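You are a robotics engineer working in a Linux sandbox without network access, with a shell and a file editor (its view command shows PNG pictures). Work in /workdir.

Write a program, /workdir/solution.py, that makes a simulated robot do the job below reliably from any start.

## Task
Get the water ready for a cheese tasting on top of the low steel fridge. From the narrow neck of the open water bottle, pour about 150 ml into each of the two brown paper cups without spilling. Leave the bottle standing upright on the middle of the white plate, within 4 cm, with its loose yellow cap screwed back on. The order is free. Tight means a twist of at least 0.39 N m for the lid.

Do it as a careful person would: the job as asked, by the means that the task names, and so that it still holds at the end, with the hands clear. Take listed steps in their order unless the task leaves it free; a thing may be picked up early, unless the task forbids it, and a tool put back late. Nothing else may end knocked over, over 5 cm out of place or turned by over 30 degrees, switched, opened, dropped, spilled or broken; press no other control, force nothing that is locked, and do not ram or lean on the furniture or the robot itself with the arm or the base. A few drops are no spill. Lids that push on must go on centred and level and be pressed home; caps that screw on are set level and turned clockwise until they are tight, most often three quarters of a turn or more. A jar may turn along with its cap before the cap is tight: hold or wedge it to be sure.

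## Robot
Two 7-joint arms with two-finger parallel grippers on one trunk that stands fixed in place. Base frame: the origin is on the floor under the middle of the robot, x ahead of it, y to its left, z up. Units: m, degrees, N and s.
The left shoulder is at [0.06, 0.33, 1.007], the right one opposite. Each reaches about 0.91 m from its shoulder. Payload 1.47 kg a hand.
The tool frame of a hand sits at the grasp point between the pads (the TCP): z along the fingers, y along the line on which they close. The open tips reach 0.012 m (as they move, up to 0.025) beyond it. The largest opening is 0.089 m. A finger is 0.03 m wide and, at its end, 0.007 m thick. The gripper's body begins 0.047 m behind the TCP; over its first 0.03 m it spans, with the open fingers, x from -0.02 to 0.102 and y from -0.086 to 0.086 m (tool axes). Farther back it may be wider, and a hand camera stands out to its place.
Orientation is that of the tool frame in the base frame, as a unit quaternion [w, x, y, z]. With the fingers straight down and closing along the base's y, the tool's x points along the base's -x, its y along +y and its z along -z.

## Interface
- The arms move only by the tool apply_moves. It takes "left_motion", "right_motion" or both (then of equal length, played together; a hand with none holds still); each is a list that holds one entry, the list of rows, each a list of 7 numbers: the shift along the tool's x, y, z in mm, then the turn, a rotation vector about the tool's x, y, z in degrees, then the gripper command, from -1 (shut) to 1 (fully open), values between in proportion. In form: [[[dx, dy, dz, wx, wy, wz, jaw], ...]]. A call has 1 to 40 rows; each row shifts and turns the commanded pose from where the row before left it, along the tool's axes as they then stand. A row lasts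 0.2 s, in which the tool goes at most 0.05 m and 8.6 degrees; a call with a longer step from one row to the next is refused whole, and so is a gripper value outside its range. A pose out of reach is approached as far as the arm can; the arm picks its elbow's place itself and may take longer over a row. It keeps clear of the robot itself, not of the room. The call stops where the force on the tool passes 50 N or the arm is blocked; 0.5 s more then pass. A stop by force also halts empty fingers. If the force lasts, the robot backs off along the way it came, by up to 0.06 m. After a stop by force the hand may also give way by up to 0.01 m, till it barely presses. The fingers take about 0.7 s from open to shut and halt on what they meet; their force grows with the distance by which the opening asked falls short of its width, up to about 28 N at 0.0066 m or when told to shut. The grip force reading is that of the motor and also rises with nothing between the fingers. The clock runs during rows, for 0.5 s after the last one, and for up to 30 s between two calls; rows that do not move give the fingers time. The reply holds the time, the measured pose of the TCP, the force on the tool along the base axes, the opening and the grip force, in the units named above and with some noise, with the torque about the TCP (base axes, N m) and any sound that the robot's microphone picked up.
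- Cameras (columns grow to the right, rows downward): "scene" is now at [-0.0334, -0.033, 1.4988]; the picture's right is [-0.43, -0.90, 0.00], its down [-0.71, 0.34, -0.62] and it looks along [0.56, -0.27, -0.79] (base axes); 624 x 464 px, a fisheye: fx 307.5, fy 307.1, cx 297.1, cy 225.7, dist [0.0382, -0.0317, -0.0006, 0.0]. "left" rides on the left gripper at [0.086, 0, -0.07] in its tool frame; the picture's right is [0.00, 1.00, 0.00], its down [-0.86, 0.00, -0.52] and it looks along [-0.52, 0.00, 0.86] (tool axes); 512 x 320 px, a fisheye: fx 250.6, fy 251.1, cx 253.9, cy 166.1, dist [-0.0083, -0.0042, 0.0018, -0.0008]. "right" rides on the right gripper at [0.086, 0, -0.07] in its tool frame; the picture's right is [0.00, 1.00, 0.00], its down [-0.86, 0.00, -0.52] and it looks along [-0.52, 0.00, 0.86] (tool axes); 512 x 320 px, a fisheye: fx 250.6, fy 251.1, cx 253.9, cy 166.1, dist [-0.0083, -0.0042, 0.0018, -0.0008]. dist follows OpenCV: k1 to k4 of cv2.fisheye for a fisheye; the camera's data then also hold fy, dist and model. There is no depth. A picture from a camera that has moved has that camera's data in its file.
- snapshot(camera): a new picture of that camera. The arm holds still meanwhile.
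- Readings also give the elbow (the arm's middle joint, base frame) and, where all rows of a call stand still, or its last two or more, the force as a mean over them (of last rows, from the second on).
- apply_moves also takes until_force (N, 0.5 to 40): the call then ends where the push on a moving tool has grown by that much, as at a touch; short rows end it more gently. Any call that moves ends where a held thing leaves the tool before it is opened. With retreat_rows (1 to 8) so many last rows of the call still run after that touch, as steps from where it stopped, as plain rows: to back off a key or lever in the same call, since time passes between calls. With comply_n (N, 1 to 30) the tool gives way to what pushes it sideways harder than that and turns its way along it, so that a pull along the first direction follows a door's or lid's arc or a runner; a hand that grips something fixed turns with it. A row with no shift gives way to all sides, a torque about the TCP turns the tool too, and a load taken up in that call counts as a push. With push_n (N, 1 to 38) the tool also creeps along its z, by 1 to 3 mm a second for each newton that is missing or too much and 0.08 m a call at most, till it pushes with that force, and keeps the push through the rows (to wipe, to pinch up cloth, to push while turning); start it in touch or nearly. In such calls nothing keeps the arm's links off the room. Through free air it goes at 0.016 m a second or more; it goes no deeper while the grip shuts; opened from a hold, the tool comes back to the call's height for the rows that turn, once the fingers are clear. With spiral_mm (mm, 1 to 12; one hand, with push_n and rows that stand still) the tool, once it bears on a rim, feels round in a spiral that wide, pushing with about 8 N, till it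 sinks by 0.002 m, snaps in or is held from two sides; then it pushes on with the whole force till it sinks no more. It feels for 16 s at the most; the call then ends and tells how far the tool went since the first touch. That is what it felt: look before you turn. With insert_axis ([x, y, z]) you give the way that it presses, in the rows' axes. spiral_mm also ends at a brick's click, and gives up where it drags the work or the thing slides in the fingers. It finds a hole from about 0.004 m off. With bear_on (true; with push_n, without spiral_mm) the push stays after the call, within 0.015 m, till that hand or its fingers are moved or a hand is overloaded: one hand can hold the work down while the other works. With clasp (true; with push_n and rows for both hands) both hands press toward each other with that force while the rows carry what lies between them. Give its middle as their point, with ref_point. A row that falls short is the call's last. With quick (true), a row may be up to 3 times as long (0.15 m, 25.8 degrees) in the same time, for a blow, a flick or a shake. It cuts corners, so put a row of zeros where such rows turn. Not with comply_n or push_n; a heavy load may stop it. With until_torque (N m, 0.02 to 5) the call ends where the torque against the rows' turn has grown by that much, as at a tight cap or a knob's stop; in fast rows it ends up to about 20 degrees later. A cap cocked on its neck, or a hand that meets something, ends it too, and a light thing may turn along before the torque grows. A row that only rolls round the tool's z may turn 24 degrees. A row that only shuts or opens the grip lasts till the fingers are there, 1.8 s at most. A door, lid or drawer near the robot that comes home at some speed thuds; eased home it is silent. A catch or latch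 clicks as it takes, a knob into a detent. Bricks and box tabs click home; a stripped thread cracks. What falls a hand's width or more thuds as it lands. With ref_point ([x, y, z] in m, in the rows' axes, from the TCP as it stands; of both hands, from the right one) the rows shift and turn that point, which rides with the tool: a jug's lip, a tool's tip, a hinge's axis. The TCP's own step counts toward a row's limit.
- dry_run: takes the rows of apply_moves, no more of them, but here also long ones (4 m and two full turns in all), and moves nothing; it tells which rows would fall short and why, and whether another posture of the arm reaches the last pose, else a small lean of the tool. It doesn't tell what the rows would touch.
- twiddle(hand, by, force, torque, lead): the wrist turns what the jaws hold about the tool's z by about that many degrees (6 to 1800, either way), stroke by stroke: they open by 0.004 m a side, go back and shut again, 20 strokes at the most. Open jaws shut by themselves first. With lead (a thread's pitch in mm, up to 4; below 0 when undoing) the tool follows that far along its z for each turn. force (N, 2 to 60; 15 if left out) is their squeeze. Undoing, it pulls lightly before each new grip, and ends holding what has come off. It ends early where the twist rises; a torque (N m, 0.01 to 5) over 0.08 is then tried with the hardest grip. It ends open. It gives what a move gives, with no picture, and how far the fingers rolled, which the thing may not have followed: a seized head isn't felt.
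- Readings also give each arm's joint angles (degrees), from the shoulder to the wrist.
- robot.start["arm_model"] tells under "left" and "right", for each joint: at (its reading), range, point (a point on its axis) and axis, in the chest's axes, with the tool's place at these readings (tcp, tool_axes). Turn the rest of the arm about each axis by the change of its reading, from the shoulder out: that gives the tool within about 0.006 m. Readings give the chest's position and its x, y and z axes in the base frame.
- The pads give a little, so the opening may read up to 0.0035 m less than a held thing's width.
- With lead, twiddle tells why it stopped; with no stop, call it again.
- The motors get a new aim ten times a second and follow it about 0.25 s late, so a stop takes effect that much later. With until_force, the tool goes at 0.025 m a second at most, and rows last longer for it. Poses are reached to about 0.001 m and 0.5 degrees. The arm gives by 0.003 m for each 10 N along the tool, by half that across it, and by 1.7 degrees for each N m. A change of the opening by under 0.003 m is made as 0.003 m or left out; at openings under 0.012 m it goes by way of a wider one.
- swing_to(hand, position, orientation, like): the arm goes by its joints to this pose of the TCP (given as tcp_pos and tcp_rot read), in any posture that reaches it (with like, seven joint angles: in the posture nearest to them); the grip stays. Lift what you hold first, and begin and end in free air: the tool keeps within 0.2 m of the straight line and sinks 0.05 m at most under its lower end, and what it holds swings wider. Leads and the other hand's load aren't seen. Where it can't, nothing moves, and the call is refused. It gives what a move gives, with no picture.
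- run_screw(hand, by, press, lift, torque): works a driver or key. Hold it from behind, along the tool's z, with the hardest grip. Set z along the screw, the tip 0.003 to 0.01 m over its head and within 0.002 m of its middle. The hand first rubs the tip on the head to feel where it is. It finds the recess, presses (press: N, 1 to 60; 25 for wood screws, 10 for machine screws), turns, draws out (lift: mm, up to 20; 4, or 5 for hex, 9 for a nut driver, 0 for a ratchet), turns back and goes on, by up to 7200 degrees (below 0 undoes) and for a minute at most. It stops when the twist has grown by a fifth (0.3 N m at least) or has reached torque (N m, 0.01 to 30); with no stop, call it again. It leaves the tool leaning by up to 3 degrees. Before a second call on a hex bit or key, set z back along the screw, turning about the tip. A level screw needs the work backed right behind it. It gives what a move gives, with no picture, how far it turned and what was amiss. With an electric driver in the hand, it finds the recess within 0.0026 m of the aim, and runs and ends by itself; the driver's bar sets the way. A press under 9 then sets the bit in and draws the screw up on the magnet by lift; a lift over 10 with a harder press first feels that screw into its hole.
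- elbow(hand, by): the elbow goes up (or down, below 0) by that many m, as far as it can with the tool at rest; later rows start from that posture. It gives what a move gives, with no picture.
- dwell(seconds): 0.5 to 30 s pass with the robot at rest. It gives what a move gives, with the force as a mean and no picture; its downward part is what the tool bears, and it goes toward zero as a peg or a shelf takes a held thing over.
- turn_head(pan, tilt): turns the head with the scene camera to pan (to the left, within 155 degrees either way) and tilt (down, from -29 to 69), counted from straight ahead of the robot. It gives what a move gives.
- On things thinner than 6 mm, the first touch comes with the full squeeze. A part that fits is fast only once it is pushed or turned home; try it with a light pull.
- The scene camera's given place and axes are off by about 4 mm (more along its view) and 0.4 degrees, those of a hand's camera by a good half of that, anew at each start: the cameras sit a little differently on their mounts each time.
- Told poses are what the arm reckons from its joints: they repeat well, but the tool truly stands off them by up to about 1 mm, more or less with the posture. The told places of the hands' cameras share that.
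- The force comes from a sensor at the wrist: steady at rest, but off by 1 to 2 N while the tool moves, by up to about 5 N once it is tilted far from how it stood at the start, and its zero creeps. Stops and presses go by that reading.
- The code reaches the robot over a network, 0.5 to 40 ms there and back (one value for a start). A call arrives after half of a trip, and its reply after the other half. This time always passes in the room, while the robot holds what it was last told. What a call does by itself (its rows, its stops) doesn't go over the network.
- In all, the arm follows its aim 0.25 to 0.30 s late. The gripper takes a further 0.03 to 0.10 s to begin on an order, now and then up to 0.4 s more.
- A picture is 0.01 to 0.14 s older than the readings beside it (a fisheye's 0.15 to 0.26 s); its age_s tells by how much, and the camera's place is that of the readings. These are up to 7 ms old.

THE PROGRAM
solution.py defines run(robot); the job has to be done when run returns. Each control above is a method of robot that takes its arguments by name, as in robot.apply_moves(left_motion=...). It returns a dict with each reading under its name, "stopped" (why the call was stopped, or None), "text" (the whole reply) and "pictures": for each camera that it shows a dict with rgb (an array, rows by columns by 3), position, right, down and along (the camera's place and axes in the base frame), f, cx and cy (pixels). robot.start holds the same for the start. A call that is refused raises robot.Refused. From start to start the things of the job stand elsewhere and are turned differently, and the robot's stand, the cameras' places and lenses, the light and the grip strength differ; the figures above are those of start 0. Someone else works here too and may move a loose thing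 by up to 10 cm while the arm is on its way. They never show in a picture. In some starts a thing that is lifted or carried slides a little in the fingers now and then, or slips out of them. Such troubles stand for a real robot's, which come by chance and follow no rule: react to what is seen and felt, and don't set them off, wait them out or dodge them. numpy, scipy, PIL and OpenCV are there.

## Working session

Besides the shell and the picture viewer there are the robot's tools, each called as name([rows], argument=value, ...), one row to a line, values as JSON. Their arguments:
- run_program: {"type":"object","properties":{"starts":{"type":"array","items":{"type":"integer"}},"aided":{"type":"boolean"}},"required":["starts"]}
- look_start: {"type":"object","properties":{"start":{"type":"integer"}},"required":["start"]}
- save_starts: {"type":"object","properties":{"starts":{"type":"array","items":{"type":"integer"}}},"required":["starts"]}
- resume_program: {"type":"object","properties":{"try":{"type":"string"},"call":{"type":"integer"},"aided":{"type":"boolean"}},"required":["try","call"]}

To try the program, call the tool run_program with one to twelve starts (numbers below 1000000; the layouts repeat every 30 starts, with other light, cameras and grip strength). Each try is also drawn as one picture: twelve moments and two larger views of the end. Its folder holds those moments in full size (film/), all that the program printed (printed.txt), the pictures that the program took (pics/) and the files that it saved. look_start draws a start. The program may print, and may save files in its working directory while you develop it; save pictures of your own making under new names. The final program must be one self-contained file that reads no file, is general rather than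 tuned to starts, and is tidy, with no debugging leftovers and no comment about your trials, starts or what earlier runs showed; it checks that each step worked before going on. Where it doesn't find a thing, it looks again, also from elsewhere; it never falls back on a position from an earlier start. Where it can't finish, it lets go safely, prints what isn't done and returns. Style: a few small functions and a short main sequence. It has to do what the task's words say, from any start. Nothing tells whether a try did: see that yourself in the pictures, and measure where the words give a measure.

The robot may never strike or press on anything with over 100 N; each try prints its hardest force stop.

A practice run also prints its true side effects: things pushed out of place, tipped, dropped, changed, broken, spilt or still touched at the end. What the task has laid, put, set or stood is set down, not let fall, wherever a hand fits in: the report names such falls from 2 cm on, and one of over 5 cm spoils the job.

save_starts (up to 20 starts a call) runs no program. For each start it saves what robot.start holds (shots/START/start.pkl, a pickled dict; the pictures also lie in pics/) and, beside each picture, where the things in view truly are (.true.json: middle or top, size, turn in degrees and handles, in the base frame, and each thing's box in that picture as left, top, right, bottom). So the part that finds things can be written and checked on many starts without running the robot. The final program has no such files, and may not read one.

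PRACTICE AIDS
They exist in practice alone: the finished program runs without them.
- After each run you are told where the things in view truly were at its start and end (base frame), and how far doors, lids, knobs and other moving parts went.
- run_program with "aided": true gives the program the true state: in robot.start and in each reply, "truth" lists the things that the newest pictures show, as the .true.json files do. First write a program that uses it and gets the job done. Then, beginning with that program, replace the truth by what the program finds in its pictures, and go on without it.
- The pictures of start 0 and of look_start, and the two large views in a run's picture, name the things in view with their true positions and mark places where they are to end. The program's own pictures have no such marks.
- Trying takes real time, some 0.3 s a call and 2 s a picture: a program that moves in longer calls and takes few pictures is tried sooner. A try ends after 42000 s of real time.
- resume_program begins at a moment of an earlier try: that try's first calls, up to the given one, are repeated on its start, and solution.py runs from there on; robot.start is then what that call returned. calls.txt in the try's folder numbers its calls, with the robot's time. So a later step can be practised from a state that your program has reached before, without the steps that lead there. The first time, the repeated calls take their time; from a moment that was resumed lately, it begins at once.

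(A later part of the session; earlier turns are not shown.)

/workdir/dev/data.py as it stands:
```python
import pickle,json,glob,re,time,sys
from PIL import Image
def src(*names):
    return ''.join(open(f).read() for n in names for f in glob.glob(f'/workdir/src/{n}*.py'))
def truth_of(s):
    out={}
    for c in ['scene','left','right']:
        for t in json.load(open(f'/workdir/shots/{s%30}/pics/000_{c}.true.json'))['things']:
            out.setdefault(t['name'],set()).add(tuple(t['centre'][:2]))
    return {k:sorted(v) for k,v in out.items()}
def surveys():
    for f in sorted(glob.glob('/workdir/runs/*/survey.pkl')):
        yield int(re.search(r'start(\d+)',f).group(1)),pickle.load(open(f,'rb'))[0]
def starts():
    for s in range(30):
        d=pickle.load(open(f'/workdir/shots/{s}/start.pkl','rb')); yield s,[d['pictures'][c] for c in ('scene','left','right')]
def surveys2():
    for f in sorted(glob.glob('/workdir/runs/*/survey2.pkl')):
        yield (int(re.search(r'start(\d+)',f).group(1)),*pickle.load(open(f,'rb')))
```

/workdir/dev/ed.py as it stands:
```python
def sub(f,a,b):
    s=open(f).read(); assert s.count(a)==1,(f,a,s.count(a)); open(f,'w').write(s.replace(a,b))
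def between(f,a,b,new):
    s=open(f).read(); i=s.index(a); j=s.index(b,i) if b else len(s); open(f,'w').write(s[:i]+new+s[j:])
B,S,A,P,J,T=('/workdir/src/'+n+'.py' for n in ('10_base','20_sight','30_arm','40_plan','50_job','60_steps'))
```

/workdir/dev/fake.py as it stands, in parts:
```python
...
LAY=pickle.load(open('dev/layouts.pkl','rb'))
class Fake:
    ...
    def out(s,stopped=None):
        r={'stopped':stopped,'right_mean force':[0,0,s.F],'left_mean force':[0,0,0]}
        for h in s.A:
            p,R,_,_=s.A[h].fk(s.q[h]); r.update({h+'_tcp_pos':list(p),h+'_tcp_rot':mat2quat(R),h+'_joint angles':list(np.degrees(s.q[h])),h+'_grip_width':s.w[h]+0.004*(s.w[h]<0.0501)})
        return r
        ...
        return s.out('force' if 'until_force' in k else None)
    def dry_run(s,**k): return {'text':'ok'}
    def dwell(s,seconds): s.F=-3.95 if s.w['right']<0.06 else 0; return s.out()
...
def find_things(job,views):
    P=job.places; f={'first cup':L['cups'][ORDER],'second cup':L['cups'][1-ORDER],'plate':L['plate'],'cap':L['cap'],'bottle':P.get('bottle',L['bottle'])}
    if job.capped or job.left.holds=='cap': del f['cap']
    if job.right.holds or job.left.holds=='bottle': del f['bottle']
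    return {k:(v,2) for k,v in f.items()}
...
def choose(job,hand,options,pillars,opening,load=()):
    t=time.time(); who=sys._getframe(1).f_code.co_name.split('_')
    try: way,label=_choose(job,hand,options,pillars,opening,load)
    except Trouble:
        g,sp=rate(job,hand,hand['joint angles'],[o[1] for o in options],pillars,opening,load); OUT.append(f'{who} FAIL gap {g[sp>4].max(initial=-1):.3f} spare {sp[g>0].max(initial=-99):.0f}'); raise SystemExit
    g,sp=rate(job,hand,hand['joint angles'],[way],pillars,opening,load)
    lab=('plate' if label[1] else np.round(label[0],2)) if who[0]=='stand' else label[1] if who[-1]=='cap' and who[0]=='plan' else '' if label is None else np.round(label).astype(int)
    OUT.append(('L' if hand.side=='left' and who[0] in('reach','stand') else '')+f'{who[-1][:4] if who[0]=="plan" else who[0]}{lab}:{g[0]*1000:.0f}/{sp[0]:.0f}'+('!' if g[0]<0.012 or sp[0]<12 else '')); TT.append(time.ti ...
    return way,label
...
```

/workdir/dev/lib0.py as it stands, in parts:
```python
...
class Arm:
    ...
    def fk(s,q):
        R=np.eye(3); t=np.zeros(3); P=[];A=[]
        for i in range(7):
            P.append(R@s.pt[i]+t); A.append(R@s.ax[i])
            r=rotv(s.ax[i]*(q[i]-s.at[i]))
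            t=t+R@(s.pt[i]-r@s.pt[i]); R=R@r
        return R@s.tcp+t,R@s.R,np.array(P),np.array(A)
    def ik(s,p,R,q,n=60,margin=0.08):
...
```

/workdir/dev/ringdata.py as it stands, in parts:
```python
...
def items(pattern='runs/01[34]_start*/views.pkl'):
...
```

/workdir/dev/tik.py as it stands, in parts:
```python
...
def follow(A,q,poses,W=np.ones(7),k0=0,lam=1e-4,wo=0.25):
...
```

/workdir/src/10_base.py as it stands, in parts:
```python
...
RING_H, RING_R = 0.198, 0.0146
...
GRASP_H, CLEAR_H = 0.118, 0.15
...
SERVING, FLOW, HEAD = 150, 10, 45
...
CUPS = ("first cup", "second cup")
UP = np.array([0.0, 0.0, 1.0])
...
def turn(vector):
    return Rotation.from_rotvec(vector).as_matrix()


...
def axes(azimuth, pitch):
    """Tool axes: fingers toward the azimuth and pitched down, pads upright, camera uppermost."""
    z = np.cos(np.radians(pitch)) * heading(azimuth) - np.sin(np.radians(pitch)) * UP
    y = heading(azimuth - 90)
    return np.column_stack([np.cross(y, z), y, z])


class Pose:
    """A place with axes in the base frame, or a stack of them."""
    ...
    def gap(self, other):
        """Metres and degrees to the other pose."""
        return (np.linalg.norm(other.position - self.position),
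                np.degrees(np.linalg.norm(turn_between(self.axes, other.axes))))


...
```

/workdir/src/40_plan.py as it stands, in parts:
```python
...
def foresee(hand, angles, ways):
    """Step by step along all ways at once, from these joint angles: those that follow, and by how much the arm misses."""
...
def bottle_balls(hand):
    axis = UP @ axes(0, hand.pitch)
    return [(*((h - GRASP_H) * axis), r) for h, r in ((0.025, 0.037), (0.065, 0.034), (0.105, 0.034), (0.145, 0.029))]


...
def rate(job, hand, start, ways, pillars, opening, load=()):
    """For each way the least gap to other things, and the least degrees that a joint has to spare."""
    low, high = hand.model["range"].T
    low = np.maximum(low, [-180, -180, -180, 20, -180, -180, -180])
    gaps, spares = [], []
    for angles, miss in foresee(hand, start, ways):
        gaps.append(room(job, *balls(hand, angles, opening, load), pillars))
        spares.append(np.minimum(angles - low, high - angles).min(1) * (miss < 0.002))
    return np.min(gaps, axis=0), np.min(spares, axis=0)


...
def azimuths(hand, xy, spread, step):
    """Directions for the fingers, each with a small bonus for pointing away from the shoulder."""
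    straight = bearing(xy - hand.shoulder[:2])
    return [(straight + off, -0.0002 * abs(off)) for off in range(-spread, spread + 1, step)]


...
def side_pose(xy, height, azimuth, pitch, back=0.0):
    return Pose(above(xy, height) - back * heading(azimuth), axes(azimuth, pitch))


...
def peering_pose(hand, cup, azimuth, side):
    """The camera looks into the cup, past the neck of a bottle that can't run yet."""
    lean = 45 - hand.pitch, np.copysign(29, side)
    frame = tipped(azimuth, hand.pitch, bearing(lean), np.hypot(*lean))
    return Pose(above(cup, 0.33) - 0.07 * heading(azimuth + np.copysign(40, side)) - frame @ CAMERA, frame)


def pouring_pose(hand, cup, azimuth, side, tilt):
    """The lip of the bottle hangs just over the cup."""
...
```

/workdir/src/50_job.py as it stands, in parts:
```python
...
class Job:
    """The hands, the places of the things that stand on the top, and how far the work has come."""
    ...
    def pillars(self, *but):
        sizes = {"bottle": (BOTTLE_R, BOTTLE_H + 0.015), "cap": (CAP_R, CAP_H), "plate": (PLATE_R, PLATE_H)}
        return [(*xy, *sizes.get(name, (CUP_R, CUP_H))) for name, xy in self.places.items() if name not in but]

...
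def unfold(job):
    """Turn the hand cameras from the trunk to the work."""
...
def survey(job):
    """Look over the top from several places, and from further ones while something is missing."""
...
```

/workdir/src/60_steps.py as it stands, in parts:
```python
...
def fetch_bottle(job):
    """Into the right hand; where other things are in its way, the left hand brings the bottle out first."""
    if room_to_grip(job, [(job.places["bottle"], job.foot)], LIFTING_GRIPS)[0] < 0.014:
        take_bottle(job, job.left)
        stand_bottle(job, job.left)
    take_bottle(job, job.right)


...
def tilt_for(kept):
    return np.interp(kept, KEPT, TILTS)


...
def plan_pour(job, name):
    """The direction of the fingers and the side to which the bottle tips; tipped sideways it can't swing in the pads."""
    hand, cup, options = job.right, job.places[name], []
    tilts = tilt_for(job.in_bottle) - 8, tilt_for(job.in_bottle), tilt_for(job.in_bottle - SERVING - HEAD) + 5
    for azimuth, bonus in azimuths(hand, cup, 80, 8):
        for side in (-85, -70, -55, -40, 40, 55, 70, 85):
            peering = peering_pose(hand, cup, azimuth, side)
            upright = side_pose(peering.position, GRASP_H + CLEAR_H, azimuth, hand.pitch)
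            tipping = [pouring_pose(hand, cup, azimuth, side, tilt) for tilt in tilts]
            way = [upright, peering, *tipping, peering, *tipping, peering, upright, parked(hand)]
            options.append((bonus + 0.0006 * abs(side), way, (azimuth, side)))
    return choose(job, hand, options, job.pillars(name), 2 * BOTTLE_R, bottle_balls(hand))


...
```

View /workdir/shots/2/pics/000_scene.png

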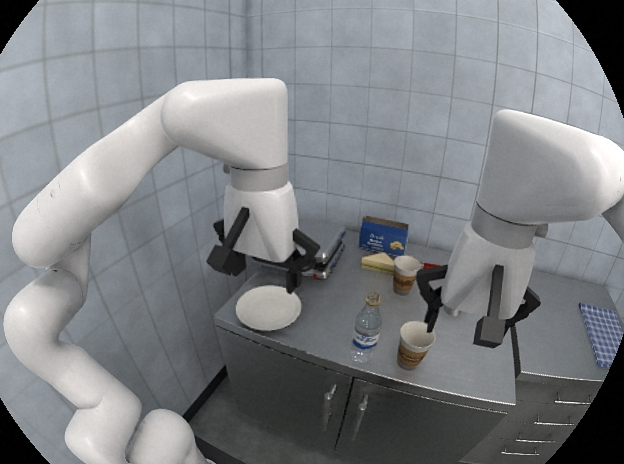

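```bash
cd /workdir && cat > /tmp/t2.py <<'E'
import sys; sys.path.insert(0,'dev')
import fake; from fake import *
n,order=int(sys.argv[1]),int(sys.argv[2])
fake.L=L=LAY[n]; fake.ORDER=order; fake.OUT=[]; fake.TT=[]; F=Fake(n); job=Job(F); unfold(job); survey(job)
fetch_bottle(job); hand=job.right; name=CUPS[0]
cup=job.places[name]; tilts = tilt_for(job.in_bottle) - 8, tilt_for(job.in_bottle), tilt_for(job.in_bottle - SERVING - HEAD) + 5
for side in (-70,-40,40,70):
  for a in (-30,-15,0,15,30,45,60):
    pe=peering_pose(hand,cup,a,side); W=[[side_pose(pe.position,GRASP_H+CLEAR_H,a,hand.pitch),pe,*(pouring_pose(hand,cup,a,side,t) for t in tilts)]]
    R=list(foresee(hand,hand['joint angles'],W)); Q=np.array([r[0][0] for r in R]); M=np.array([r[1][0] for r in R])
    print(side,a,'miss',(M.reshape(5,16).max(1)*1000).round(0),*[Q[k].round().astype(int) for k in (15,31,79)])
E
python3 /tmp/t2.py 2 1; cat dev/tik.py | head -30
```

```text
-70 -30 miss [ 467. 1763. 1346. 1748.  210.] [-111  -64  123   28  -35   60  103] [1969 1927 -625  707  825 -170 1439] [3103 2084  139 1111 1431 1097 2314]
-70 -15 miss [ 90. 187. 138.  25.  19.] [-174 -103  130  -78    4   97   61] [-136  -66  150   21    6   54   72] [-144  -81  157   19    0   11  122]
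-70 0 miss [ 2. 18. 10.  0.  0.] [-125  -65  127   35   -6   33   57] [-135  -53  157   43    7   38   54] [-148  -94  173   -6   24   22   81]
-70 15 miss [5. 0. 0. 0. 0.] [-120  -46  137   69  -17    4   49] [-145  -45  175   52    7   33   33] [-171  -59  225   62   35    3   23]
-70 30 miss [3. 0. 0. 0. 0.] [ 59  40 -30  72  83   2 -64] [ 53  45 -43  59  63  46 -10] [ 36  51 -21  62  99  49  -2]
-70 45 miss [1. 0. 0. 0. 0.] [ 178  -35 -131   87   38   -5  -64] [ 195  -38 -164   62   28   44  -16] [ 185  -56 -150   55   54   51    3]
-70 60 miss [ 0.  0.  0.  0. 11.] [ 160  -41 -116   86   35   12  -76] [ 183  -48 -145   49   17   61  -25] [ 189  -80 -125   14   16   79   15]
-40 -30 miss [ 467. 1763. 1744.  703.  119.] [-111  -64  123   28  -35   60  103] [1969 1927 -625  707  825 -170 1439] [ 3814   -95    12 -1404  3782  1519 -3507]
-40 -15 miss [ 90. 187. 102.  18.  38.] [-174 -103  130  -78    4   97   61] [-136  -66  150   21    6   54   72] [-159  -64  207   32    2   48   74]
-40 0 miss [ 2. 18. 12.  0. 34.] [-125  -65  127   35   -6   33   57] [-135  -53  157   43    7   38   54] [-165  -63  214   33    4   59   58]
-40 15 miss [  5.   0.   0.   1. 109.] [-120  -46  137   69  -17    4   49] [-145  -45  175   52    7   33   33] [-172  -64  221   36    1   70   45]
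-40 30 miss [  3.   0.   1.  31. 277.] [ 59  40 -30  72  83   2 -64] [ 53  45 -43  59  63  46 -10] [ 30  89  45 -29  -6 112  33]
-40 45 miss [  1.   0.  30. 107. 701.] [ 178  -35 -131   87   38   -5  -64] [ 195  -38 -164   62   28   44  -16] [ 63  15   5  87  96 130 -29]
-40 60 miss [   0.    0.  119.  393. 1554.] [ 160  -41 -116   86   35   12  -76] [ 183  -48 -145   49   17   61  -25] [-3366 -2050  2440  2969 -5013   555  1972]
40 -30 miss [   0.   92.  481. 1127. 1738.] [-104  -64   99   66    0   46   68] [-148  -77  127  -14    8  107   35] [-2629 -1133 -1984  4394  -444  1370  -577]
40 -15 miss [   0.    0.  189.  566. 1518.] [-101  -55  102   85   -1   18   58] [-130  -59  126   33    2   73   23] [  271 -1152 -2576   490  -890 -1569  1174]
40 0 miss [  3.   0. 123. 221. 884.] [-112  -42  117   90   -7   -2   45] [-128  -44  138   60   -8   48   13] [  90  173  320 -149  493   61 -825]
40 15 miss [  2.   0.   9.  64. 270.] [ 53  41 -40  74  88   2 -63] [ 59  56 -70  62  43  42 -27] [  0 104 -40 -75  10 131 -26]
40 30 miss [  6.   0.   0.   5. 137.] [ 179  -40 -148   75   30   -2  -50] [ 208  -42 -194   59    3   31  -29] [ 213  -72 -224    8    2   89  -40]
40 45 miss [ 0.  0.  0.  0. 39.] [ 174  -53 -137   55   24   19  -61] [ 193  -56 -168   34   -2   42  -48] [ 227  -51 -218   60   -7   50  -50]
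40 60 miss [ 41. 154.  94.   5.  30.] [ 160  -51 -124   71   18   25  -70] [ 192  -71 -152    9   -8   57  -66] [ 216  -58 -211   44   -3   48  -67]
70 -30 miss [  0.  92. 218. 308. 423.] [-104  -64   99   66    0   46   68] [-148  -77  127  -14    8  107   35] [-140  -77  125  -15   -5  123   -9]
70 -15 miss [ 0.  0.  0.  8. 72.] [-101  -55  102   85   -1   18   58] [-130  -59  126   33    2   73   23] [-107  -71  107   68   -4   60  -13]
70 0 miss [3. 0. 0. 0. 0.] [-112  -42  117   90   -7   -2   45] [-128  -44  138   60   -8   48   13] [-127  -66  130   47  -29   56  -10]
70 15 miss [2. 0. 0. 0. 0.] [ 53  41 -40  74  88   2 -63] [ 59  56 -70  62  43  42 -27] [ 63  80 -83  64  24  28 -41]
70 30 miss [6. 0. 0. 0. 0.] [ 179  -40 -148   75   30   -2  -50] [ 208  -42 -194   59    3   31  -29] [ 230  -62 -235   66  -23    8  -25]
70 45 miss [0. 0. 0. 0. 0.] [ 174  -53 -137   55   24   19  -61] [ 193  -56 -168   34   -2   42  -48] [ 214  -61 -215   57  -21   -4  -46]
70 60 miss [ 41. 154.  38.   0.   0.] [ 160  -51 -124   71   18   25  -70] [ 192  -71 -152    9   -8   57  -66] [ 198  -86 -164    9  -12   14 -103]
import sys; sys.path.insert(0,'dev')
from data import *
from lib0 import Arm,quat2mat
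exec(src('10'))
np.set_printoptions(precision=0,suppress=True,linewidth=200)
def P(r,h): return Pose(r[h+'_tcp_pos'],quat2mat(r[h+'_tcp_rot']))
def follow(A,q,poses,W=np.ones(7),k0=0,lam=1e-4,wo=0.25):
    p,R,_,_=A.fk(q); cur=Pose(p,R); mid=A.lim.mean(1); half=(A.lim[:,1]-A.lim[:,0])/2
    for g in poses:
        m,d=cur.gap(g); n=int(max(m/0.01,d/2))+1
        for k in range(1,n+1):
            t=cur.toward(g,k/n)
            for it in range(3):
                pp,RR,Pt,Ax=A.fk(q); e=np.r_[t.position-pp,wo*turn_between(RR,t.axes)]
                J=np.vstack([np.cross(Ax,pp-Pt).T,wo*Ax.T])*W
                Ji=J.T@np.linalg.inv(J@J.T+lam*np.eye(6))
                q=q+W*(Ji@e+(np.eye(7)-Ji@J)@(-k0*(q-mid)/half))
                q=np.clip(q,A.lim[:,0],A.lim[:,1])
        cur=g
    return q
if __name__=='__main__':
  for s in (4,0,7,23):
    V=pickle.load(open(f'runs/013_start{s}/views.pkl','rb')); A=Arm(pickle.load(open(f'shots/{s}/start.pkl','rb')),'right')
    for i in (3,4,6,7):
        a,b=V[i][2],V[i+1][2]
        print(s,i,np.array(a['right_joint angles']),'->',np.array(b['right_joint angles']),[np.degrees(follow(A,np.radians(a['right_joint angles']),[P(b,'right')],k0=k))-b['right_joint angles'] for k in (0,0.003)])
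```

```bash
cd /workdir && cat > /tmp/thub.py <<'E'
import sys; sys.path.insert(0,'dev')
import fake; from fake import *
g=vars(fake)
JOBS=[]
for n in range(30):
    fake.L=LAY[n]; fake.ORDER=0; fake.OUT=[]; F=Fake(n); job=Job(F); job.places={k:v[0] for k,v in find_things(job,[]).items()}; job.front=LAY[n]['front']; job.clutter=cKDTree(LAY[n]['clutter']); JOBS.append((job,F))
A=JOBS[0][1].A['right']
def hard(job): return [(job,c) for c in CUPS]
CUPL=[(job,c) for job,F in JOBS for c in CUPS]
CUPL.sort(key=lambda jc:np.linalg.norm(jc[0].places[jc[1]]-[0.06,-0.33]))
SEL=CUPL[:4]+CUPL[10:40:10]+CUPL[-7:]
def evaluate(hub,seed):
    q,ok=A.ik(hub.position,hub.axes,np.radians(seed)); q=np.degrees(q); out=[]
    for job,name in SEL:
        hand=job.right; hand.pitch=10; hand.ring=(RING_H-GRASP_H)*UP@axes(0,10); cup=job.places[name]; W=[]
        tilts=tilt_for(300)-8,tilt_for(300),tilt_for(300-195)+5
        for a,_ in azimuths(hand,cup,72,12):
            for side in (-85,-70,-55,55,70,85):
                pe=peering_pose(hand,cup,a,side); up=side_pose(pe.position,GRASP_H+CLEAR_H,a,10); T=[pouring_pose(hand,cup,a,side,t) for t in tilts[::2]]
                W.append([up,pe,*T,pe,up,hub])
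        gp,s=rate(job,hand,q,W,job.pillars(name,'bottle'),0.064,bottle_balls(hand))
        out.append(int(((gp>0.012)&(s>15)).sum()))
    print(hub.position,round(hub.azimuth),ok,q.round().astype(int),out,flush=True)
if __name__=='__main__':
    print([job.places[c].round(2).tolist() for job,c in SEL])
    H=Pose([0.53,-0.34,1.36],axes(20,10))
    if sys.argv[1]=='0':
        for seed in ([4,-34,-9,119,42,31,-50],[27,-38,-23,121,16,25,-31],[-30,-35,20,119,60,45,-60],[150,35,-160,119,60,45,-60],[120,40,-130,119,70,55,-60]): evaluate(H,seed)
    else:
        for p,az in (([0.65,-0.3,1.25],20),([0.62,-0.15,1.25],45),([0.7,-0.25,1.3],30)):
            for seed in ([90,35,-80,100,70,50,-60],[50,25,-30,100,90,30,-80]): evaluate(Pose(p,axes(az,10)),seed)
E
(python3 /tmp/thub.py 0 > /tmp/h0.txt 2>&1 & python3 /tmp/thub.py 1 > /tmp/h1.txt 2>&1; wait); cat /tmp/h0.txt /tmp/h1.txt
```

```text
[[0.43, -0.3], [0.46, -0.28], [0.46, -0.36], [0.42, -0.13], [0.44, -0.08], [0.56, -0.27], [0.54, -0.03], [0.74, -0.04], [0.81, -0.18], [0.8, -0.12], [0.84, -0.18], [0.73, 0.16], [0.84, -0.04], [0.84, 0.04]]
[ 0.53 -0.34  1.36] 20 True [ 11 -36 -11 124  50  22 -58] [7, 7, 8, 9, 14, 20, 17, 12, 9, 7, 9, 11, 7, 3]
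[ 0.53 -0.34  1.36] 20 True [ 32 -41 -26 127  19  14 -36] [8, 7, 15, 16, 25, 11, 34, 15, 10, 7, 1, 2, 0, 0]
[ 0.53 -0.34  1.36] 20 True [-26 -35  10 121  75  40 -71] [8, 8, 8, 10, 18, 18, 19, 12, 7, 2, 6, 8, 4, 2]
[ 0.53 -0.34  1.36] 20 True [ 154   35 -170  121   75   40  -71] [0, 0, 0, 0, 0, 0, 0, 0, 0, 0, 0, 0, 0, 0]
[ 0.53 -0.34  1.36] 20 True [ 127   40 -157  120   87   55  -73] [0, 0, 0, 0, 0, 3, 6, 2, 5, 2, 1, 1, 0, 0]
[[0.43, -0.3], [0.46, -0.28], [0.46, -0.36], [0.42, -0.13], [0.44, -0.08], [0.56, -0.27], [0.54, -0.03], [0.74, -0.04], [0.81, -0.18], [0.8, -0.12], [0.84, -0.18], [0.73, 0.16], [0.84, -0.04], [0.84, 0.04]]
[ 0.65 -0.3   1.25] 20 True [ 125   21 -134  116  104   33  -95] [0, 0, 0, 0, 3, 3, 14, 3, 6, 1, 0, 2, 0, 0]
[ 0.65 -0.3   1.25] 20 True [  50  -17  -39  115   90    6 -102] [9, 9, 9, 9, 11, 15, 10, 14, 8, 5, 5, 14, 7, 3]
[ 0.62 -0.15  1.25] 45 True [ 130   21 -131  115  102   50  -96] [0, 0, 0, 0, 3, 6, 14, 4, 6, 1, 0, 2, 0, 0]
[ 0.62 -0.15  1.25] 45 True [ 51 -15 -34 115  84  25 -98] [8, 8, 10, 11, 11, 14, 13, 14, 8, 5, 5, 14, 7, 3]
[ 0.7  -0.25  1.3 ] 30 True [ 112    6 -113   99   87   31  -86] [0, 0, 0, 3, 9, 12, 14, 6, 6, 1, 0, 2, 0, 0]
[ 0.7  -0.25  1.3 ] 30 True [ 48  -3 -43  99  79  25 -85] [8, 7, 9, 10, 11, 15, 14, 14, 8, 5, 5, 14, 7, 3]
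```

```bash
cd /workdir && python3 - <<'E'
import sys; sys.path.insert(0,'dev')
from ed import *
sub(T,'azimuths(hand, cup, 80, 8)','azimuths(hand, cup, 80, 5)')
sub(P,'(miss < 0.002)','(miss < 0.005)')
sub('dev/fake.py',"; raise SystemExit","; raise")
sub('dev/fake.py',"def dry_run(s,**k): return {'text':'ok'}","""def dry_run(s,left_motion=None,right_motion=None):
        h='left' if left_motion else 'right'; q=s.q[h]; p,R,_,_=s.A[h].fk(q)
        for r in (left_motion or right_motion)[0]:
            p=p+R@r[:3]/1000; R=R@turn(np.radians(r[3:6])); q=follow(s.A[h],q,[Pose(p,R)]); m,d=Pose(*s.A[h].fk(q)[:2]).gap(Pose(p,R))
            if m>0.004 or d>2: OUT.append('(dry)'); return {'text':'fall short'}
        return {'text':'ok'}""")
E
(timeout 575 python3 dev/fake.py 0 2 3 15 17 21 26 27 29 0 1 10 11 20 > /tmp/f0.txt 2>&1 &  timeout 575 python3 dev/fake.py 1 2 3 15 17 21 26 27 29 0 1 10 11 20 > /tmp/f1.txt 2>&1; wait); cut -c1-360 /tmp/f0.txt; cut -c1-360 /tmp/f1.txt
```

```text
2 Lreach10:61/30 Lstandplate:90/29 lsw91 reach17:70/24 Starting afresh: the right arm did not get to its place. Starting afresh: the right arm did not get to its place. Starting afresh: the right arm did not get to its place. Starting afresh: the right arm did not get to its place. Starting afresh: the right arm did not get to its place. Starting afresh: the
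3 reach17:25/28 pour[ 74 -85]:71/32 pour[ 10 -70]:22/20 cap52:28/65 standplate:73/50 rsw90 reach0:30/46 seat:28/59 rsw116 Done. 214s 2.0
15 reach10:23/33 pour[ 72 -85]:102/21 pour[ 12 -70]:59/49 cap52:34/47 standplate:51/45 rsw98 reach0:31/42 seat:18/48 Done. 218s 2.0
17 Lreach10:19/31 Lstandplate:51/29 lsw118 reach10:55/32 pour[ 94 -85]:93/29 pour[ 50 -85]:41/39 cap52:99/62 stand[0.43 0.28]:31/43 rsw107 reach0:34/31 seat:19/33 rsw125 Lreach10:83/32 Lstandplate:48/29 lsw123 Done. 289s 1.9
21 reach10:33/55 pour[ 56 -85]:57/32 pour[ 40 -85]:62/37 cap52:36/66 standplate:28/17 rsw114 reach0:34/45 seat:19/46 rsw120 Done. 219s 2.3
26 reach10:30/27 pour[ 84 -85]:95/25 pour[-10  85]:31/20 cap52:64/64 standplate:58/45 (dry) rsw106 reach0:44/31 seat:28/57 Done. 220s 1.9
27 reach10:87/30 pour[19 85]:42/31 pour[ 1 85]:50/30 cap52:92/66 standplate:30/28 rsw125 reach0:32/42 seat:28/57 rsw119 Done. 217s 1.9
29 reach10:21/44 pour[ 62 -85]:25/29 pour[ 15 -70]:54/51 cap52:78/65 standplate:53/40 rsw96 reach0:29/34 seat:29/57 Done. 220s 2.0
0 reach17:31/41 pour[-11 -70]:32/28 pour[ 29 -85]:70/36 cap52:57/66 standplate:80/33 reach0:32/35 seat:19/49 rsw126 Done. 215s 1.8
1 reach10:49/34 pour[ 77 -85]:78/30 pour[ 46 -70]:56/31 cap62:14/65 standplate:58/44 rsw106 reach0:31/37 seat:19/48 rsw121 Done. 218s 1.9
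10 reach10:29/23 pour[ 72 -85]:93/33 pour[ 27 -70]:21/42 cap52:64/66 standplate:47/49 rsw109 reach0:34/30 seat:18/51 Done. 215s 1.6
11 Lreach10:31/39 Lstandplate:113/28 reach10:55/48 pour[ 34 -85]:121/22 pour[ 43 -85]:93/25 cap52:58/65 standplate:61/50 rsw104 reach0:36/46 seat:29/56 rsw118 Done. 247s 1.7
20 reach10:31/18 pour[ 75 -85]:80/33 pour[ 38 -70]:70/35 cap52:27/44 standplate:29/45 rsw112 reach0:26/31 seat:28/64 rsw132 Done. 214s 2.2
2 Lreach10:61/30 Lstandplate:90/29 lsw91 reach17:70/24 Starting afresh: the right arm did not get to its place. Starting afresh: the right arm did not get to its place. Starting afresh: the right arm did not get to its place. Starting afresh: the right arm did not get to its place. Starting afresh: the right arm did not get to its place. Starting afresh: the
3 reach17:25/28 pour[ 10 -70]:22/21 pour[ 74 -85]:68/31 cap52:28/65 standplate:69/51 rsw90 reach0:30/46 seat:28/59 rsw116 Done. 214s 2.0
15 reach10:23/33 pour[ 12 -70]:63/49 pour[ 77 -85]:97/23 cap52:34/47 standplate:51/46 rsw98 reach0:31/42 seat:18/48 Done. 217s 1.9
17 Lreach10:19/31 Lstandplate:51/29 lsw118 reach10:55/32 pour[ 50 -85]:41/39 pour[ 94 -85]:92/30 cap52:99/62 stand[0.43 0.28]:31/43 rsw107 reach0:34/31 seat:19/33 rsw125 Lreach10:83/32 Lstandplate:48/29 lsw123 Done. 289s 1.9
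21 reach10:33/55 pour[ 30 -85]:47/29 ['plan', 'pour'] FAIL gap -0.015 spare 4 Starting afresh: there is no free way for the right arm. ['stand', 'bottle'] FAIL gap -0.005 spare -1 Starting afresh: there is no free way for the right arm. ['stand', 'bottle'] FAIL gap -0.005 spare -1 Starting afresh: there is no free way for the right arm. ['stand', 'bottle'] F
26 reach10:30/27 pour[15 85]:19/32 pour[ 84 -85]:94/19 cap52:64/64 standplate:52/44 reach0:44/31 seat:29/61 Done. 221s 1.7
27 reach10:87/30 pour[-9 85]:41/40 pour[ 49 -85]:92/34 cap52:92/66 standplate:57/47 rsw98 reach0:32/42 seat:28/57 rsw119 Done. 217s 1.6
29 reach10:21/44 pour[ 15 -70]:49/51 pour[ 62 -85]:23/29 cap52:78/65 standplate:53/39 rsw96 reach0:29/34 seat:29/57 Done. 219s 2.0
0 reach17:31/41 pour[ 29 -85]:69/36 pour[-11 -70]:31/28 cap52:57/66 standplate:81/31 reach0:32/34 seat:19/49 rsw126 Done. 214s 1.9
1 reach10:49/34 pour[ 46 -70]:55/31 pour[ 77 -85]:75/31 cap62:14/65 standplate:58/44 rsw106 reach0:31/37 seat:19/48 rsw121 Done. 217s 2.1
10 reach10:29/23 pour[ 22 -70]:25/41 pour[42 85]:39/26 cap52:64/66 standplate:46/47 rsw112 reach0:34/30 seat:18/51 Done. 214s 1.7
11 Lreach10:31/39 Lstandplate:113/28 reach10:55/48 pour[ 43 -85]:94/24 pour[ 64 -85]:100/30 cap52:58/65 standplate:61/50 rsw105 reach0:36/46 seat:29/56 rsw118 Done. 247s 1.5
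20 reach10:31/18 pour[ 48 -85]:56/26 pour[ 75 -85]:79/33 cap52:27/44 standplate:29/46 rsw110 reach0:26/31 seat:28/64 rsw132 Done. 216s 1.9
```

```bash
cd /workdir && wc -l src/*.py dev/*.py && cat src/10_base.py src/30_arm.py
```

```text
   110 src/10_base.py
   167 src/20_sight.py
    96 src/30_arm.py
   156 src/40_plan.py
   135 src/50_job.py
   292 src/60_steps.py
    34 dev/cam.py
    15 dev/caps.py
    19 dev/data.py
    23 dev/dbg.py
    41 dev/e1.py
    38 dev/e2.py
    43 dev/e3.py
    34 dev/e4.py
    14 dev/e5.py
    32 dev/e6.py
    13 dev/e7.py
     5 dev/ed.py
    11 dev/f2.py
    25 dev/f3.py
    69 dev/fake.py
    28 dev/fitlev.py
    26 dev/fitlev2.py
   115 dev/lib0.py
    19 dev/ringdata.py
    11 dev/sheet.py
    15 dev/show.py
    15 dev/t1.py
    18 dev/tb.py
    13 dev/tc.py
    21 dev/tc2.py
    19 dev/tclose.py
    26 dev/tik.py
    30 dev/tlinks.py
    17 dev/top.py
    16 dev/tp.py
    27 dev/tplan.py
    19 dev/tprof.py
    25 dev/tq.py
    92 dev/trace.py
    32 dev/tring.py
    18 dev/tring2.py
    21 dev/tw.py
    21 dev/tw2.py
    24 dev/tw3.py
    17 dev/tw4.py
    29 dev/tw5.py
  2086 total
"""Pour two cups of water, screw the cap on the bottle and stand the bottle on the plate."""
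from contextlib import suppress
from functools import partial

import cv2
import numpy as np
from scipy import ndimage
from scipy.spatial import cKDTree
from scipy.spatial.transform import Rotation

# Sizes in metres; heights count from the foot of the thing.
TOP = 0.87
BOTTLE_H, BOTTLE_R, MOUTH_R = 0.213, 0.032, 0.0125
RING_H, RING_R = 0.198, 0.0146
CUP_H, CUP_R = 0.112, 0.0442
CAP_H, CAP_R = 0.013, 0.016
PLATE_H, PLATE_R, PLATE_FLOOR = 0.02, 0.099, 0.0065
CLUTTER_H = 0.11
# Where the bottle is held, and how high its foot is carried.
GRASP_H, CLEAR_H = 0.118, 0.15
# Grips on the bottle as pitch, offset and the pitch that the hand sets out with; the level ones leave the neck free.
LIFTING_GRIPS, STEADYING_GRIPS = ((10, 0, 10), (17, 0.003, 17)), ((0, 0.006, 10), (0, 0.006, 45))
# The most that the edge of a cap stands above the ring once it is set on, and once it is screwed down.
SEATED, TIGHT = 0.0105, 0.0068

# The robot: openings, points in the tool frame, and the head's mast as x, y, radius and height.
WIDE, CAP_OPENING = 0.089, 0.05
CAMERA, FINGER_CORNER = (0.086, 0, -0.07), (-0.015, 0, 0.0245)
MAST = (-0.05, 0, 0.06, 0.7)
# Balls that fill a finger (outward from its pad, z, radius), the hand (x, y, z, radius)
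# and the forearm (along the wrist's hinge, toward the elbow, radius).
FINGER_BALLS = ((0.001, 0.003, 0.015), (0.004, -0.02, 0.016), (0.014, -0.042, 0.02), (0.025, -0.06, 0.021))
HAND_BALLS = ((0, 0.026, -0.068, 0.031), (0, 0.016, -0.11, 0.036), (0.092, 0, -0.078, 0.024), (-0.042, 0.01, -0.097, 0.025),
              (0, 0.012, -0.165, 0.04), (0, 0, -0.21, 0.042), (0, 0, -0.25, 0.045))
FOREARM_BALLS = ((0.01, 0, 0.045), (-0.06, 0, 0.043), (-0.06, 0.06, 0.04), (-0.03, 0.11, 0.045), (0, 0.16, 0.048),
                 (0, 0.22, 0.05), (0, 0.33, 0.065))

# Pouring, in millilitres: the aim, the flow a second, and how far the tilt runs ahead to keep up that flow.
SERVING, FLOW, HEAD = 150, 10, 45
# What the bottle keeps at a tilt in degrees.
KEPT, TILTS = (-200, 25, 88, 171, 260, 324, 378, 412, 444, 461, 470), (120, 96, 92, 88, 84, 81, 78, 75, 70, 65, 60)

CUPS = ("first cup", "second cup")
UP = np.array([0.0, 0.0, 1.0])


class Trouble(Exception):
    """A step that can't be done."""


# ---------------------------------------------------------------- geometry

def turn(vector):
    return Rotation.from_rotvec(vector).as_matrix()


def turn_between(a, b):
    """The rotation vector that takes the axes a to the axes b."""
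    return Rotation.from_matrix(b @ a.swapaxes(-1, -2)).as_rotvec()


def heading(azimuth):
    return np.array([np.cos(np.radians(azimuth)), np.sin(np.radians(azimuth)), 0.0])


def bearing(vector):
    return np.degrees(np.arctan2(vector[1], vector[0]))


def above(xy, height):
    return np.array([xy[0], xy[1], TOP + height])


def axes(azimuth, pitch):
    """Tool axes: fingers toward the azimuth and pitched down, pads upright, camera uppermost."""
    z = np.cos(np.radians(pitch)) * heading(azimuth) - np.sin(np.radians(pitch)) * UP
    y = heading(azimuth - 90)
    return np.column_stack([np.cross(y, z), y, z])


class Pose:
    """A place with axes in the base frame, or a stack of them."""

    def __init__(self, position, frame):
        self.position, self.axes = np.array(position, float), np.array(frame)

    @property
    def azimuth(self):
        return bearing(self.axes[:, 1]) + 90

    def moved(self, shift):
        return Pose(self.position + shift, self.axes)

    def local(self, point):
        return (point - self.position) @ self.axes

    def toward(self, other, share):
        return Pose(self.position + share * (other.position - self.position),
                    turn(share * turn_between(self.axes, other.axes)) @ self.axes)

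    def gap(self, other):
        """Metres and degrees to the other pose."""
        return (np.linalg.norm(other.position - self.position),
                np.degrees(np.linalg.norm(turn_between(self.axes, other.axes))))


def grid(centre, reach, step):
    """Points of a square grid round a centre, as rows by columns by 2."""
    offsets = np.arange(-reach, reach + step / 2, step)
    return np.stack(np.meshgrid(centre[0] + offsets, centre[1] + offsets, indexing="ij"), -1)


# ---------------------------------------------------------------- arms

class Hand:
    """One arm with its gripper and camera; both hands share one dict of the latest readings."""

    def __init__(self, robot, side, readings):
        self.robot, self.side, self.readings = robot, side, readings
        self.model = {name: np.array(value) for name, value in readings["arm_model"][side].items()}
        self.shoulder = readings["chest position"] + self.model["point"][0]
        self.outward = 1 if side == "left" else -1
        self.opening, self.holds, self.home = WIDE, None, None
        # Where the load was taken, the pitch of the hand at which it is upright, and where the tool has the bottle's ring.
        self.origin, self.pitch, self.ring = None, None, None

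    def __getitem__(self, name):
        return self.readings[f"{self.side}_{name}"]

    def call(self, control, **arguments):
        self.readings.update(getattr(self.robot, control)(**arguments))

    @property
    def pose(self):
        return Pose(self["tcp_pos"], Rotation.from_quat(np.roll(self["tcp_rot"], -1)).as_matrix())

    def rows(self, poses, speed):
        """Rows that lead straight from pose to pose and end with one at rest."""
        track = [self.pose]
        for goal in poses:
            metres, degrees = track[-1].gap(goal)
            count = int(max(metres / 0.04, degrees / 8) / speed) + 1
            track += [track[-1].toward(goal, k / count) for k in range(1, count + 1)]
        return [[*(1000 * a.local(b.position)).tolist(), *np.degrees(turn_between(a.axes, b.axes) @ a.axes).tolist(),
                 2 * self.opening / WIDE - 1] for a, b in zip(track, track[1:] + track[-1:])]

    def can_follow(self, poses):
        return "fall short" not in self.robot.dry_run(**{f"{self.side}_motion": [self.rows(poses, np.inf)]})["text"]

    def play(self, rows, **options):
        """Whether the rows ran to their end."""
        for first in range(0, len(rows), 40):
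            self.call("apply_moves", **{f"{self.side}_motion": [rows[first:first + 40]]}, **options)
            if self.readings["stopped"]:
                return False
        return True

    def go(self, *poses, speed=1.0):
        done = self.play(self.rows(poses, speed))
        metres, degrees = self.pose.gap(poses[-1])
        if not done or metres > 0.008 or degrees > 4:
            raise Trouble(f"the {self.side} arm did not get to its place")

    def swing(self, pose, joint_angles):
        """Go to the pose in a posture like that, or else as the posture comes."""
        try:
            self.call("swing_to", hand=self.side, position=pose.position.tolist(), like=joint_angles,
                      orientation=np.roll(Rotation.from_matrix(pose.axes).as_quat(), 1).tolist())
        except self.robot.Refused:
            self.go(pose)

    def feel(self, pose):
        """Creep toward the pose; whether something was touched on the way."""
        return not self.play(self.rows([pose], 0.06), until_force=4)

    def set_down(self, pose):
        """Lower the load till it touches, which should be near that pose."""
        self.go(pose.moved(0.04 * UP), speed=0.5)
        if not self.feel(pose.moved(-0.02 * UP)):
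            raise Trouble(f"the {self.holds} does not touch down")

    def grip(self, opening):
        self.opening = opening
        self.play([[0, 0, 0, 0, 0, 0, 2 * opening / WIDE - 1]])

    def close_on(self, name, width, squeeze):
        before = self.opening
        self.grip(width - squeeze)
        if not self.is_full() or self["grip_width"] > width + 0.004:
            self.grip(before)
            raise Trouble(f"the {self.side} hand missed the {name}")
        self.holds, self.origin = name, self.pose

    def is_full(self):
        return self["grip_width"] > self.opening + 0.002

    def let_go(self):
        self.grip(WIDE if self.holds == "bottle" else CAP_OPENING)
        self.holds = self.ring = None

    def weight(self):
        self.call("dwell", seconds=1.0)
        return -self["mean force"][2]

    def look(self):
        return View(self.robot.snapshot(camera=self.side)["pictures"][self.side])
```

```bash
cd /workdir && cat src/20_sight.py
```

```text
# ---------------------------------------------------------------- sight

class View:
    """One picture, split into colour cues that can be read at points of the room."""

    def __init__(self, picture):
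        self.picture = picture
        self.position = np.array(picture["position"])
        self.axes = np.array([picture[k] for k in ("right", "down", "along")])
        rgb = cv2.GaussianBlur(picture["rgb"].astype(np.float32), (0, 0), 0.7)
        rgb /= np.median(rgb[rgb.min(2) > 25], axis=0)
        red, green, blue = np.moveaxis(rgb + 0.05, 2, 0)
        warm, ruddy = np.log(red / blue), np.log(red / green)
        lit = (red > 0.3) & (ruddy < 0.85)
        self.light = np.log((red + green + blue) / 3)
        self.cool = -warm
        self.brown = np.clip(warm / 0.3 - 0.8, 0, 1) * np.clip(ruddy / 0.1 - 0.7, 0, 1) * lit
        self.yellow = np.clip((green - blue) / (green + 0.2), 0, 1) * (ruddy < 0.55)

    def pixels(self, points):
        x, y, z = np.moveaxis((points - self.position) @ self.axes.T, -1, 0)
        off = np.hypot(x, y) + 1e-9
        angle = np.arctan2(off, z)
        bent = angle * np.polyval([*self.picture["dist"][::-1], 1], np.minimum(angle, 1.2) ** 2) / off
        return (self.picture["cx"] + self.picture["f"] * bent * x,
                self.picture["cy"] + self.picture["fy"] * bent * y)

    def read(self, cue, points):
        """The cue where the points show; nan outside the picture."""
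        u, v = self.pixels(points)
        return ndimage.map_coordinates(cue, [v, u], order=1, cval=np.nan)

    def circle(self, cue, xy, radius, height, angles):
        """The cue along level circles; the angles count from the side that faces the camera."""
        toward = self.position[:2] - xy
        angle = np.arctan2(toward[..., 1:], toward[..., :1]) + np.radians(angles)
        x, y = xy[..., :1] + radius * np.cos(angle), xy[..., 1:] + radius * np.sin(angle)
        return self.read(cue, np.stack(np.broadcast_arrays(x, y, TOP + height), -1))

    def step(self, cue, xy, radius, height, angles, gap):
        """How much higher the cue is just inside the circles than just outside."""
        return self.circle(cue, xy, radius - gap, height, angles) - self.circle(cue, xy, radius + gap, height, angles)


def mean(values):
    return np.nan_to_num(values).mean(-1)


def around(count):
    return np.arange(count) * 360 / count


def sleeve_score(view, xy):
    front = [-50, -25, 0, 25, 50]
    sleeve = sum(mean(view.circle(view.brown, xy, 0.029 + 0.12 * h, h, front)) for h in (0.03, 0.055, 0.08)) / 3
    return sleeve * (1 - mean(view.circle(view.brown, xy, 0.03, CUP_H, around(6))))


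def rim_score(view, xy):
    light, cool = (view.step(cue, xy, CUP_R, CUP_H, around(60), 0.0012) for cue in (view.light, view.cool))
    return mean(np.minimum(np.hypot(light, 2 * cool), 0.2)) / 0.2


def cup_score(view, xy):
    pale = mean(np.clip(view.step(view.light, xy, CUP_R, CUP_H, around(12), 0.006), -0.1, 0.2)) / 0.2
    return sleeve_score(view, xy) + 0.5 * pale


def ring_score(view, xy, foot):
    ring, outside, inside = (-view.circle(view.cool, xy, r, foot + RING_H, around(12)) for r in (RING_R, 0.025, 0.004))
    return mean(np.clip(ring - np.maximum(outside, 0.5 * (inside + outside)), -0.1, 0.25)) / 0.25


def neck_score(view, xy, foot, frame):
    """The thin ring from close by, on a bottle with those axes."""
    centres = np.insert(xy, 2, TOP + foot + RING_H + 0.001, axis=-1)[..., None, :]
    spokes = np.array([heading(angle) for angle in around(36)]) @ frame.T
    inside, ring, outside = (view.read(view.yellow, centres + r * spokes) for r in (0.0115, RING_R, 0.0178))
    return mean(ring - np.maximum(inside, outside)) / 0.2


def band_score(view, centres, frame, gap):
    """The near half of the ring as a hand that holds the bottle sees it."""
    spokes, along = (np.array([heading(angle + lead) for angle in range(90, 271, 10)]) @ frame.T for lead in (0, 90))
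    across = np.cross(along, centres.reshape(-1, 3).mean(0) + RING_R * spokes - view.position)
    across /= np.linalg.norm(across, axis=1, keepdims=True)
    half = 0.0006 * np.abs((across * spokes).sum(1)) + 0.0019 * np.abs(across @ frame[:, 2])
    lines = [RING_R * spokes + side * (half + off).clip(0)[:, None] * across for side in (-1, 1) for off in (-gap, gap)]
    return mean(np.minimum(view.read(view.yellow, centres[..., None, None, :] + lines), 0.6)) @ [1, -1, 1, -1] / 1.2


def bottle_score(view, xy, foot):
    label, band = (view.circle(view.cool, xy, BOTTLE_R, foot + h, [-50, -25, 0, 25, 50]) for h in (0.098, 0.068))
    return ring_score(view, xy, foot) + 0.4 * mean(np.clip((band - 2 * np.abs(label)) / 0.4, -0.5, 1))


def cap_score(view, xy, foot=0.0):
    inside, outside = (view.circle(view.yellow, xy, r, foot + CAP_H - 0.004, around(10)) for r in (0.011, 0.025))
    return mean(np.minimum(inside, 0.6) - 1.5 * outside) / 0.6


def outline_score(view, xy, foot=0.0):
    """The cap from close by: its lower edge on the near side, its upper edge on the far side."""
    far = np.cos(np.radians(around(48))) * np.linalg.norm(view.position[:2] - xy, axis=-1, keepdims=True) < CAP_R
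    return sum(mean(view.step(view.yellow, xy, 0.0153, foot + 0.012 * far, around(48), gap)) for gap in (0.001, 0.002))


def closed_score(view, xy, foot):
    return cap_score(view, xy, foot + RING_H + 0.005)


def plate_score(view, xy):
    return mean(np.clip(view.step(view.light, xy, PLATE_R, PLATE_H, around(24), 0.007), -0.1, 0.2)) / 0.2


def peak(views, score, points, apart_from=()):
    """The point with the best mean score over the views, and that score."""
    total = sum(score(view, points) for view in views) / len(views)
    for other in apart_from:
        total[np.linalg.norm(points - other, axis=-1) < 2 * CUP_R] = 0
    best = np.unravel_index(total.argmax(), total.shape)
    return points[best], total[best]


def front_edge(views):
    """How far ahead the fridge top begins: where its steel meets the darker front."""
    x, y = np.meshgrid(np.arange(0.25, 0.6, 0.004), np.arange(-0.25, 0.35, 0.01), indexing="ij")
    points = np.dstack([x, y, np.full(x.shape, TOP)])
    rise = sum(np.nan_to_num(view.read(view.light, points + [0.012, 0, 0]) - view.read(view.light, points - [0.012, 0, 0]))
               for view in views)
    return x[np.median(rise, 1).argmax(), 0]


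def clutter_points(views, front, known):
    """Places on the top where most views show something other than steel or the known pillars."""
    xy = grid((front + 0.5, 0.0), 0.48, 0.008)
    points = np.dstack([xy, np.full(xy.shape[:2], TOP)])
    votes = []
    for view in views:
        edges = ndimage.gaussian_gradient_magnitude(view.light, 1.0)
        busy = (edges > 0.05) | (view.light < -0.7) | (np.abs(view.cool) > 0.25)
        vote = view.read(ndimage.binary_closing(busy, iterations=3).astype(float), points)
        for x, y, radius, height in known:
            for share in np.linspace(0, height, 8) / (view.position[2] - TOP):
                vote[np.linalg.norm(xy + share * (view.position[:2] - xy) - (x, y), axis=2) < radius + 0.016] = np.nan
        votes.append(vote)
    votes = np.array(votes)
    filled = ndimage.binary_opening(np.nansum(votes, 0) >= 0.75 * np.isfinite(votes).sum(0).clip(2))
    return xy[::2, ::2][filled[::2, ::2]]


def cap_lift(view, frame, ring):
    """How high the cap's lower edge is above the centre of the ring, on a bottle with those axes."""
    heights = np.arange(0.0038, 0.012, 0.0002)
    near = np.array([[0.0154 * heading(angle) + h * UP for angle in range(120, 241, 15)] for h in heights])
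    return heights[mean(np.minimum(view.read(view.yellow, ring + near @ frame.T), 0.6)) > 0.3].min(initial=np.inf)


def water_in_cup(view, xy, expected):
    """Millilitres in the cup, from the edge of the water, which is bluer and darker than the paper."""
    levels = np.arange(0.004, 0.1, 0.0005)[:, None]
    radii = 0.0279 + 0.111 * levels
    volumes = np.cumsum(np.pi * radii ** 2 * 0.0005e6)
    edge = view.step(view.cool - 0.5 * view.light, xy, radii, levels, np.arange(50, 311, 4), 0.0012)
    score = mean(np.clip(edge, -0.15, 0.15)) * np.exp(-0.5 * ((volumes - expected) / 100) ** 2)
    return volumes[score.argmax()]
```

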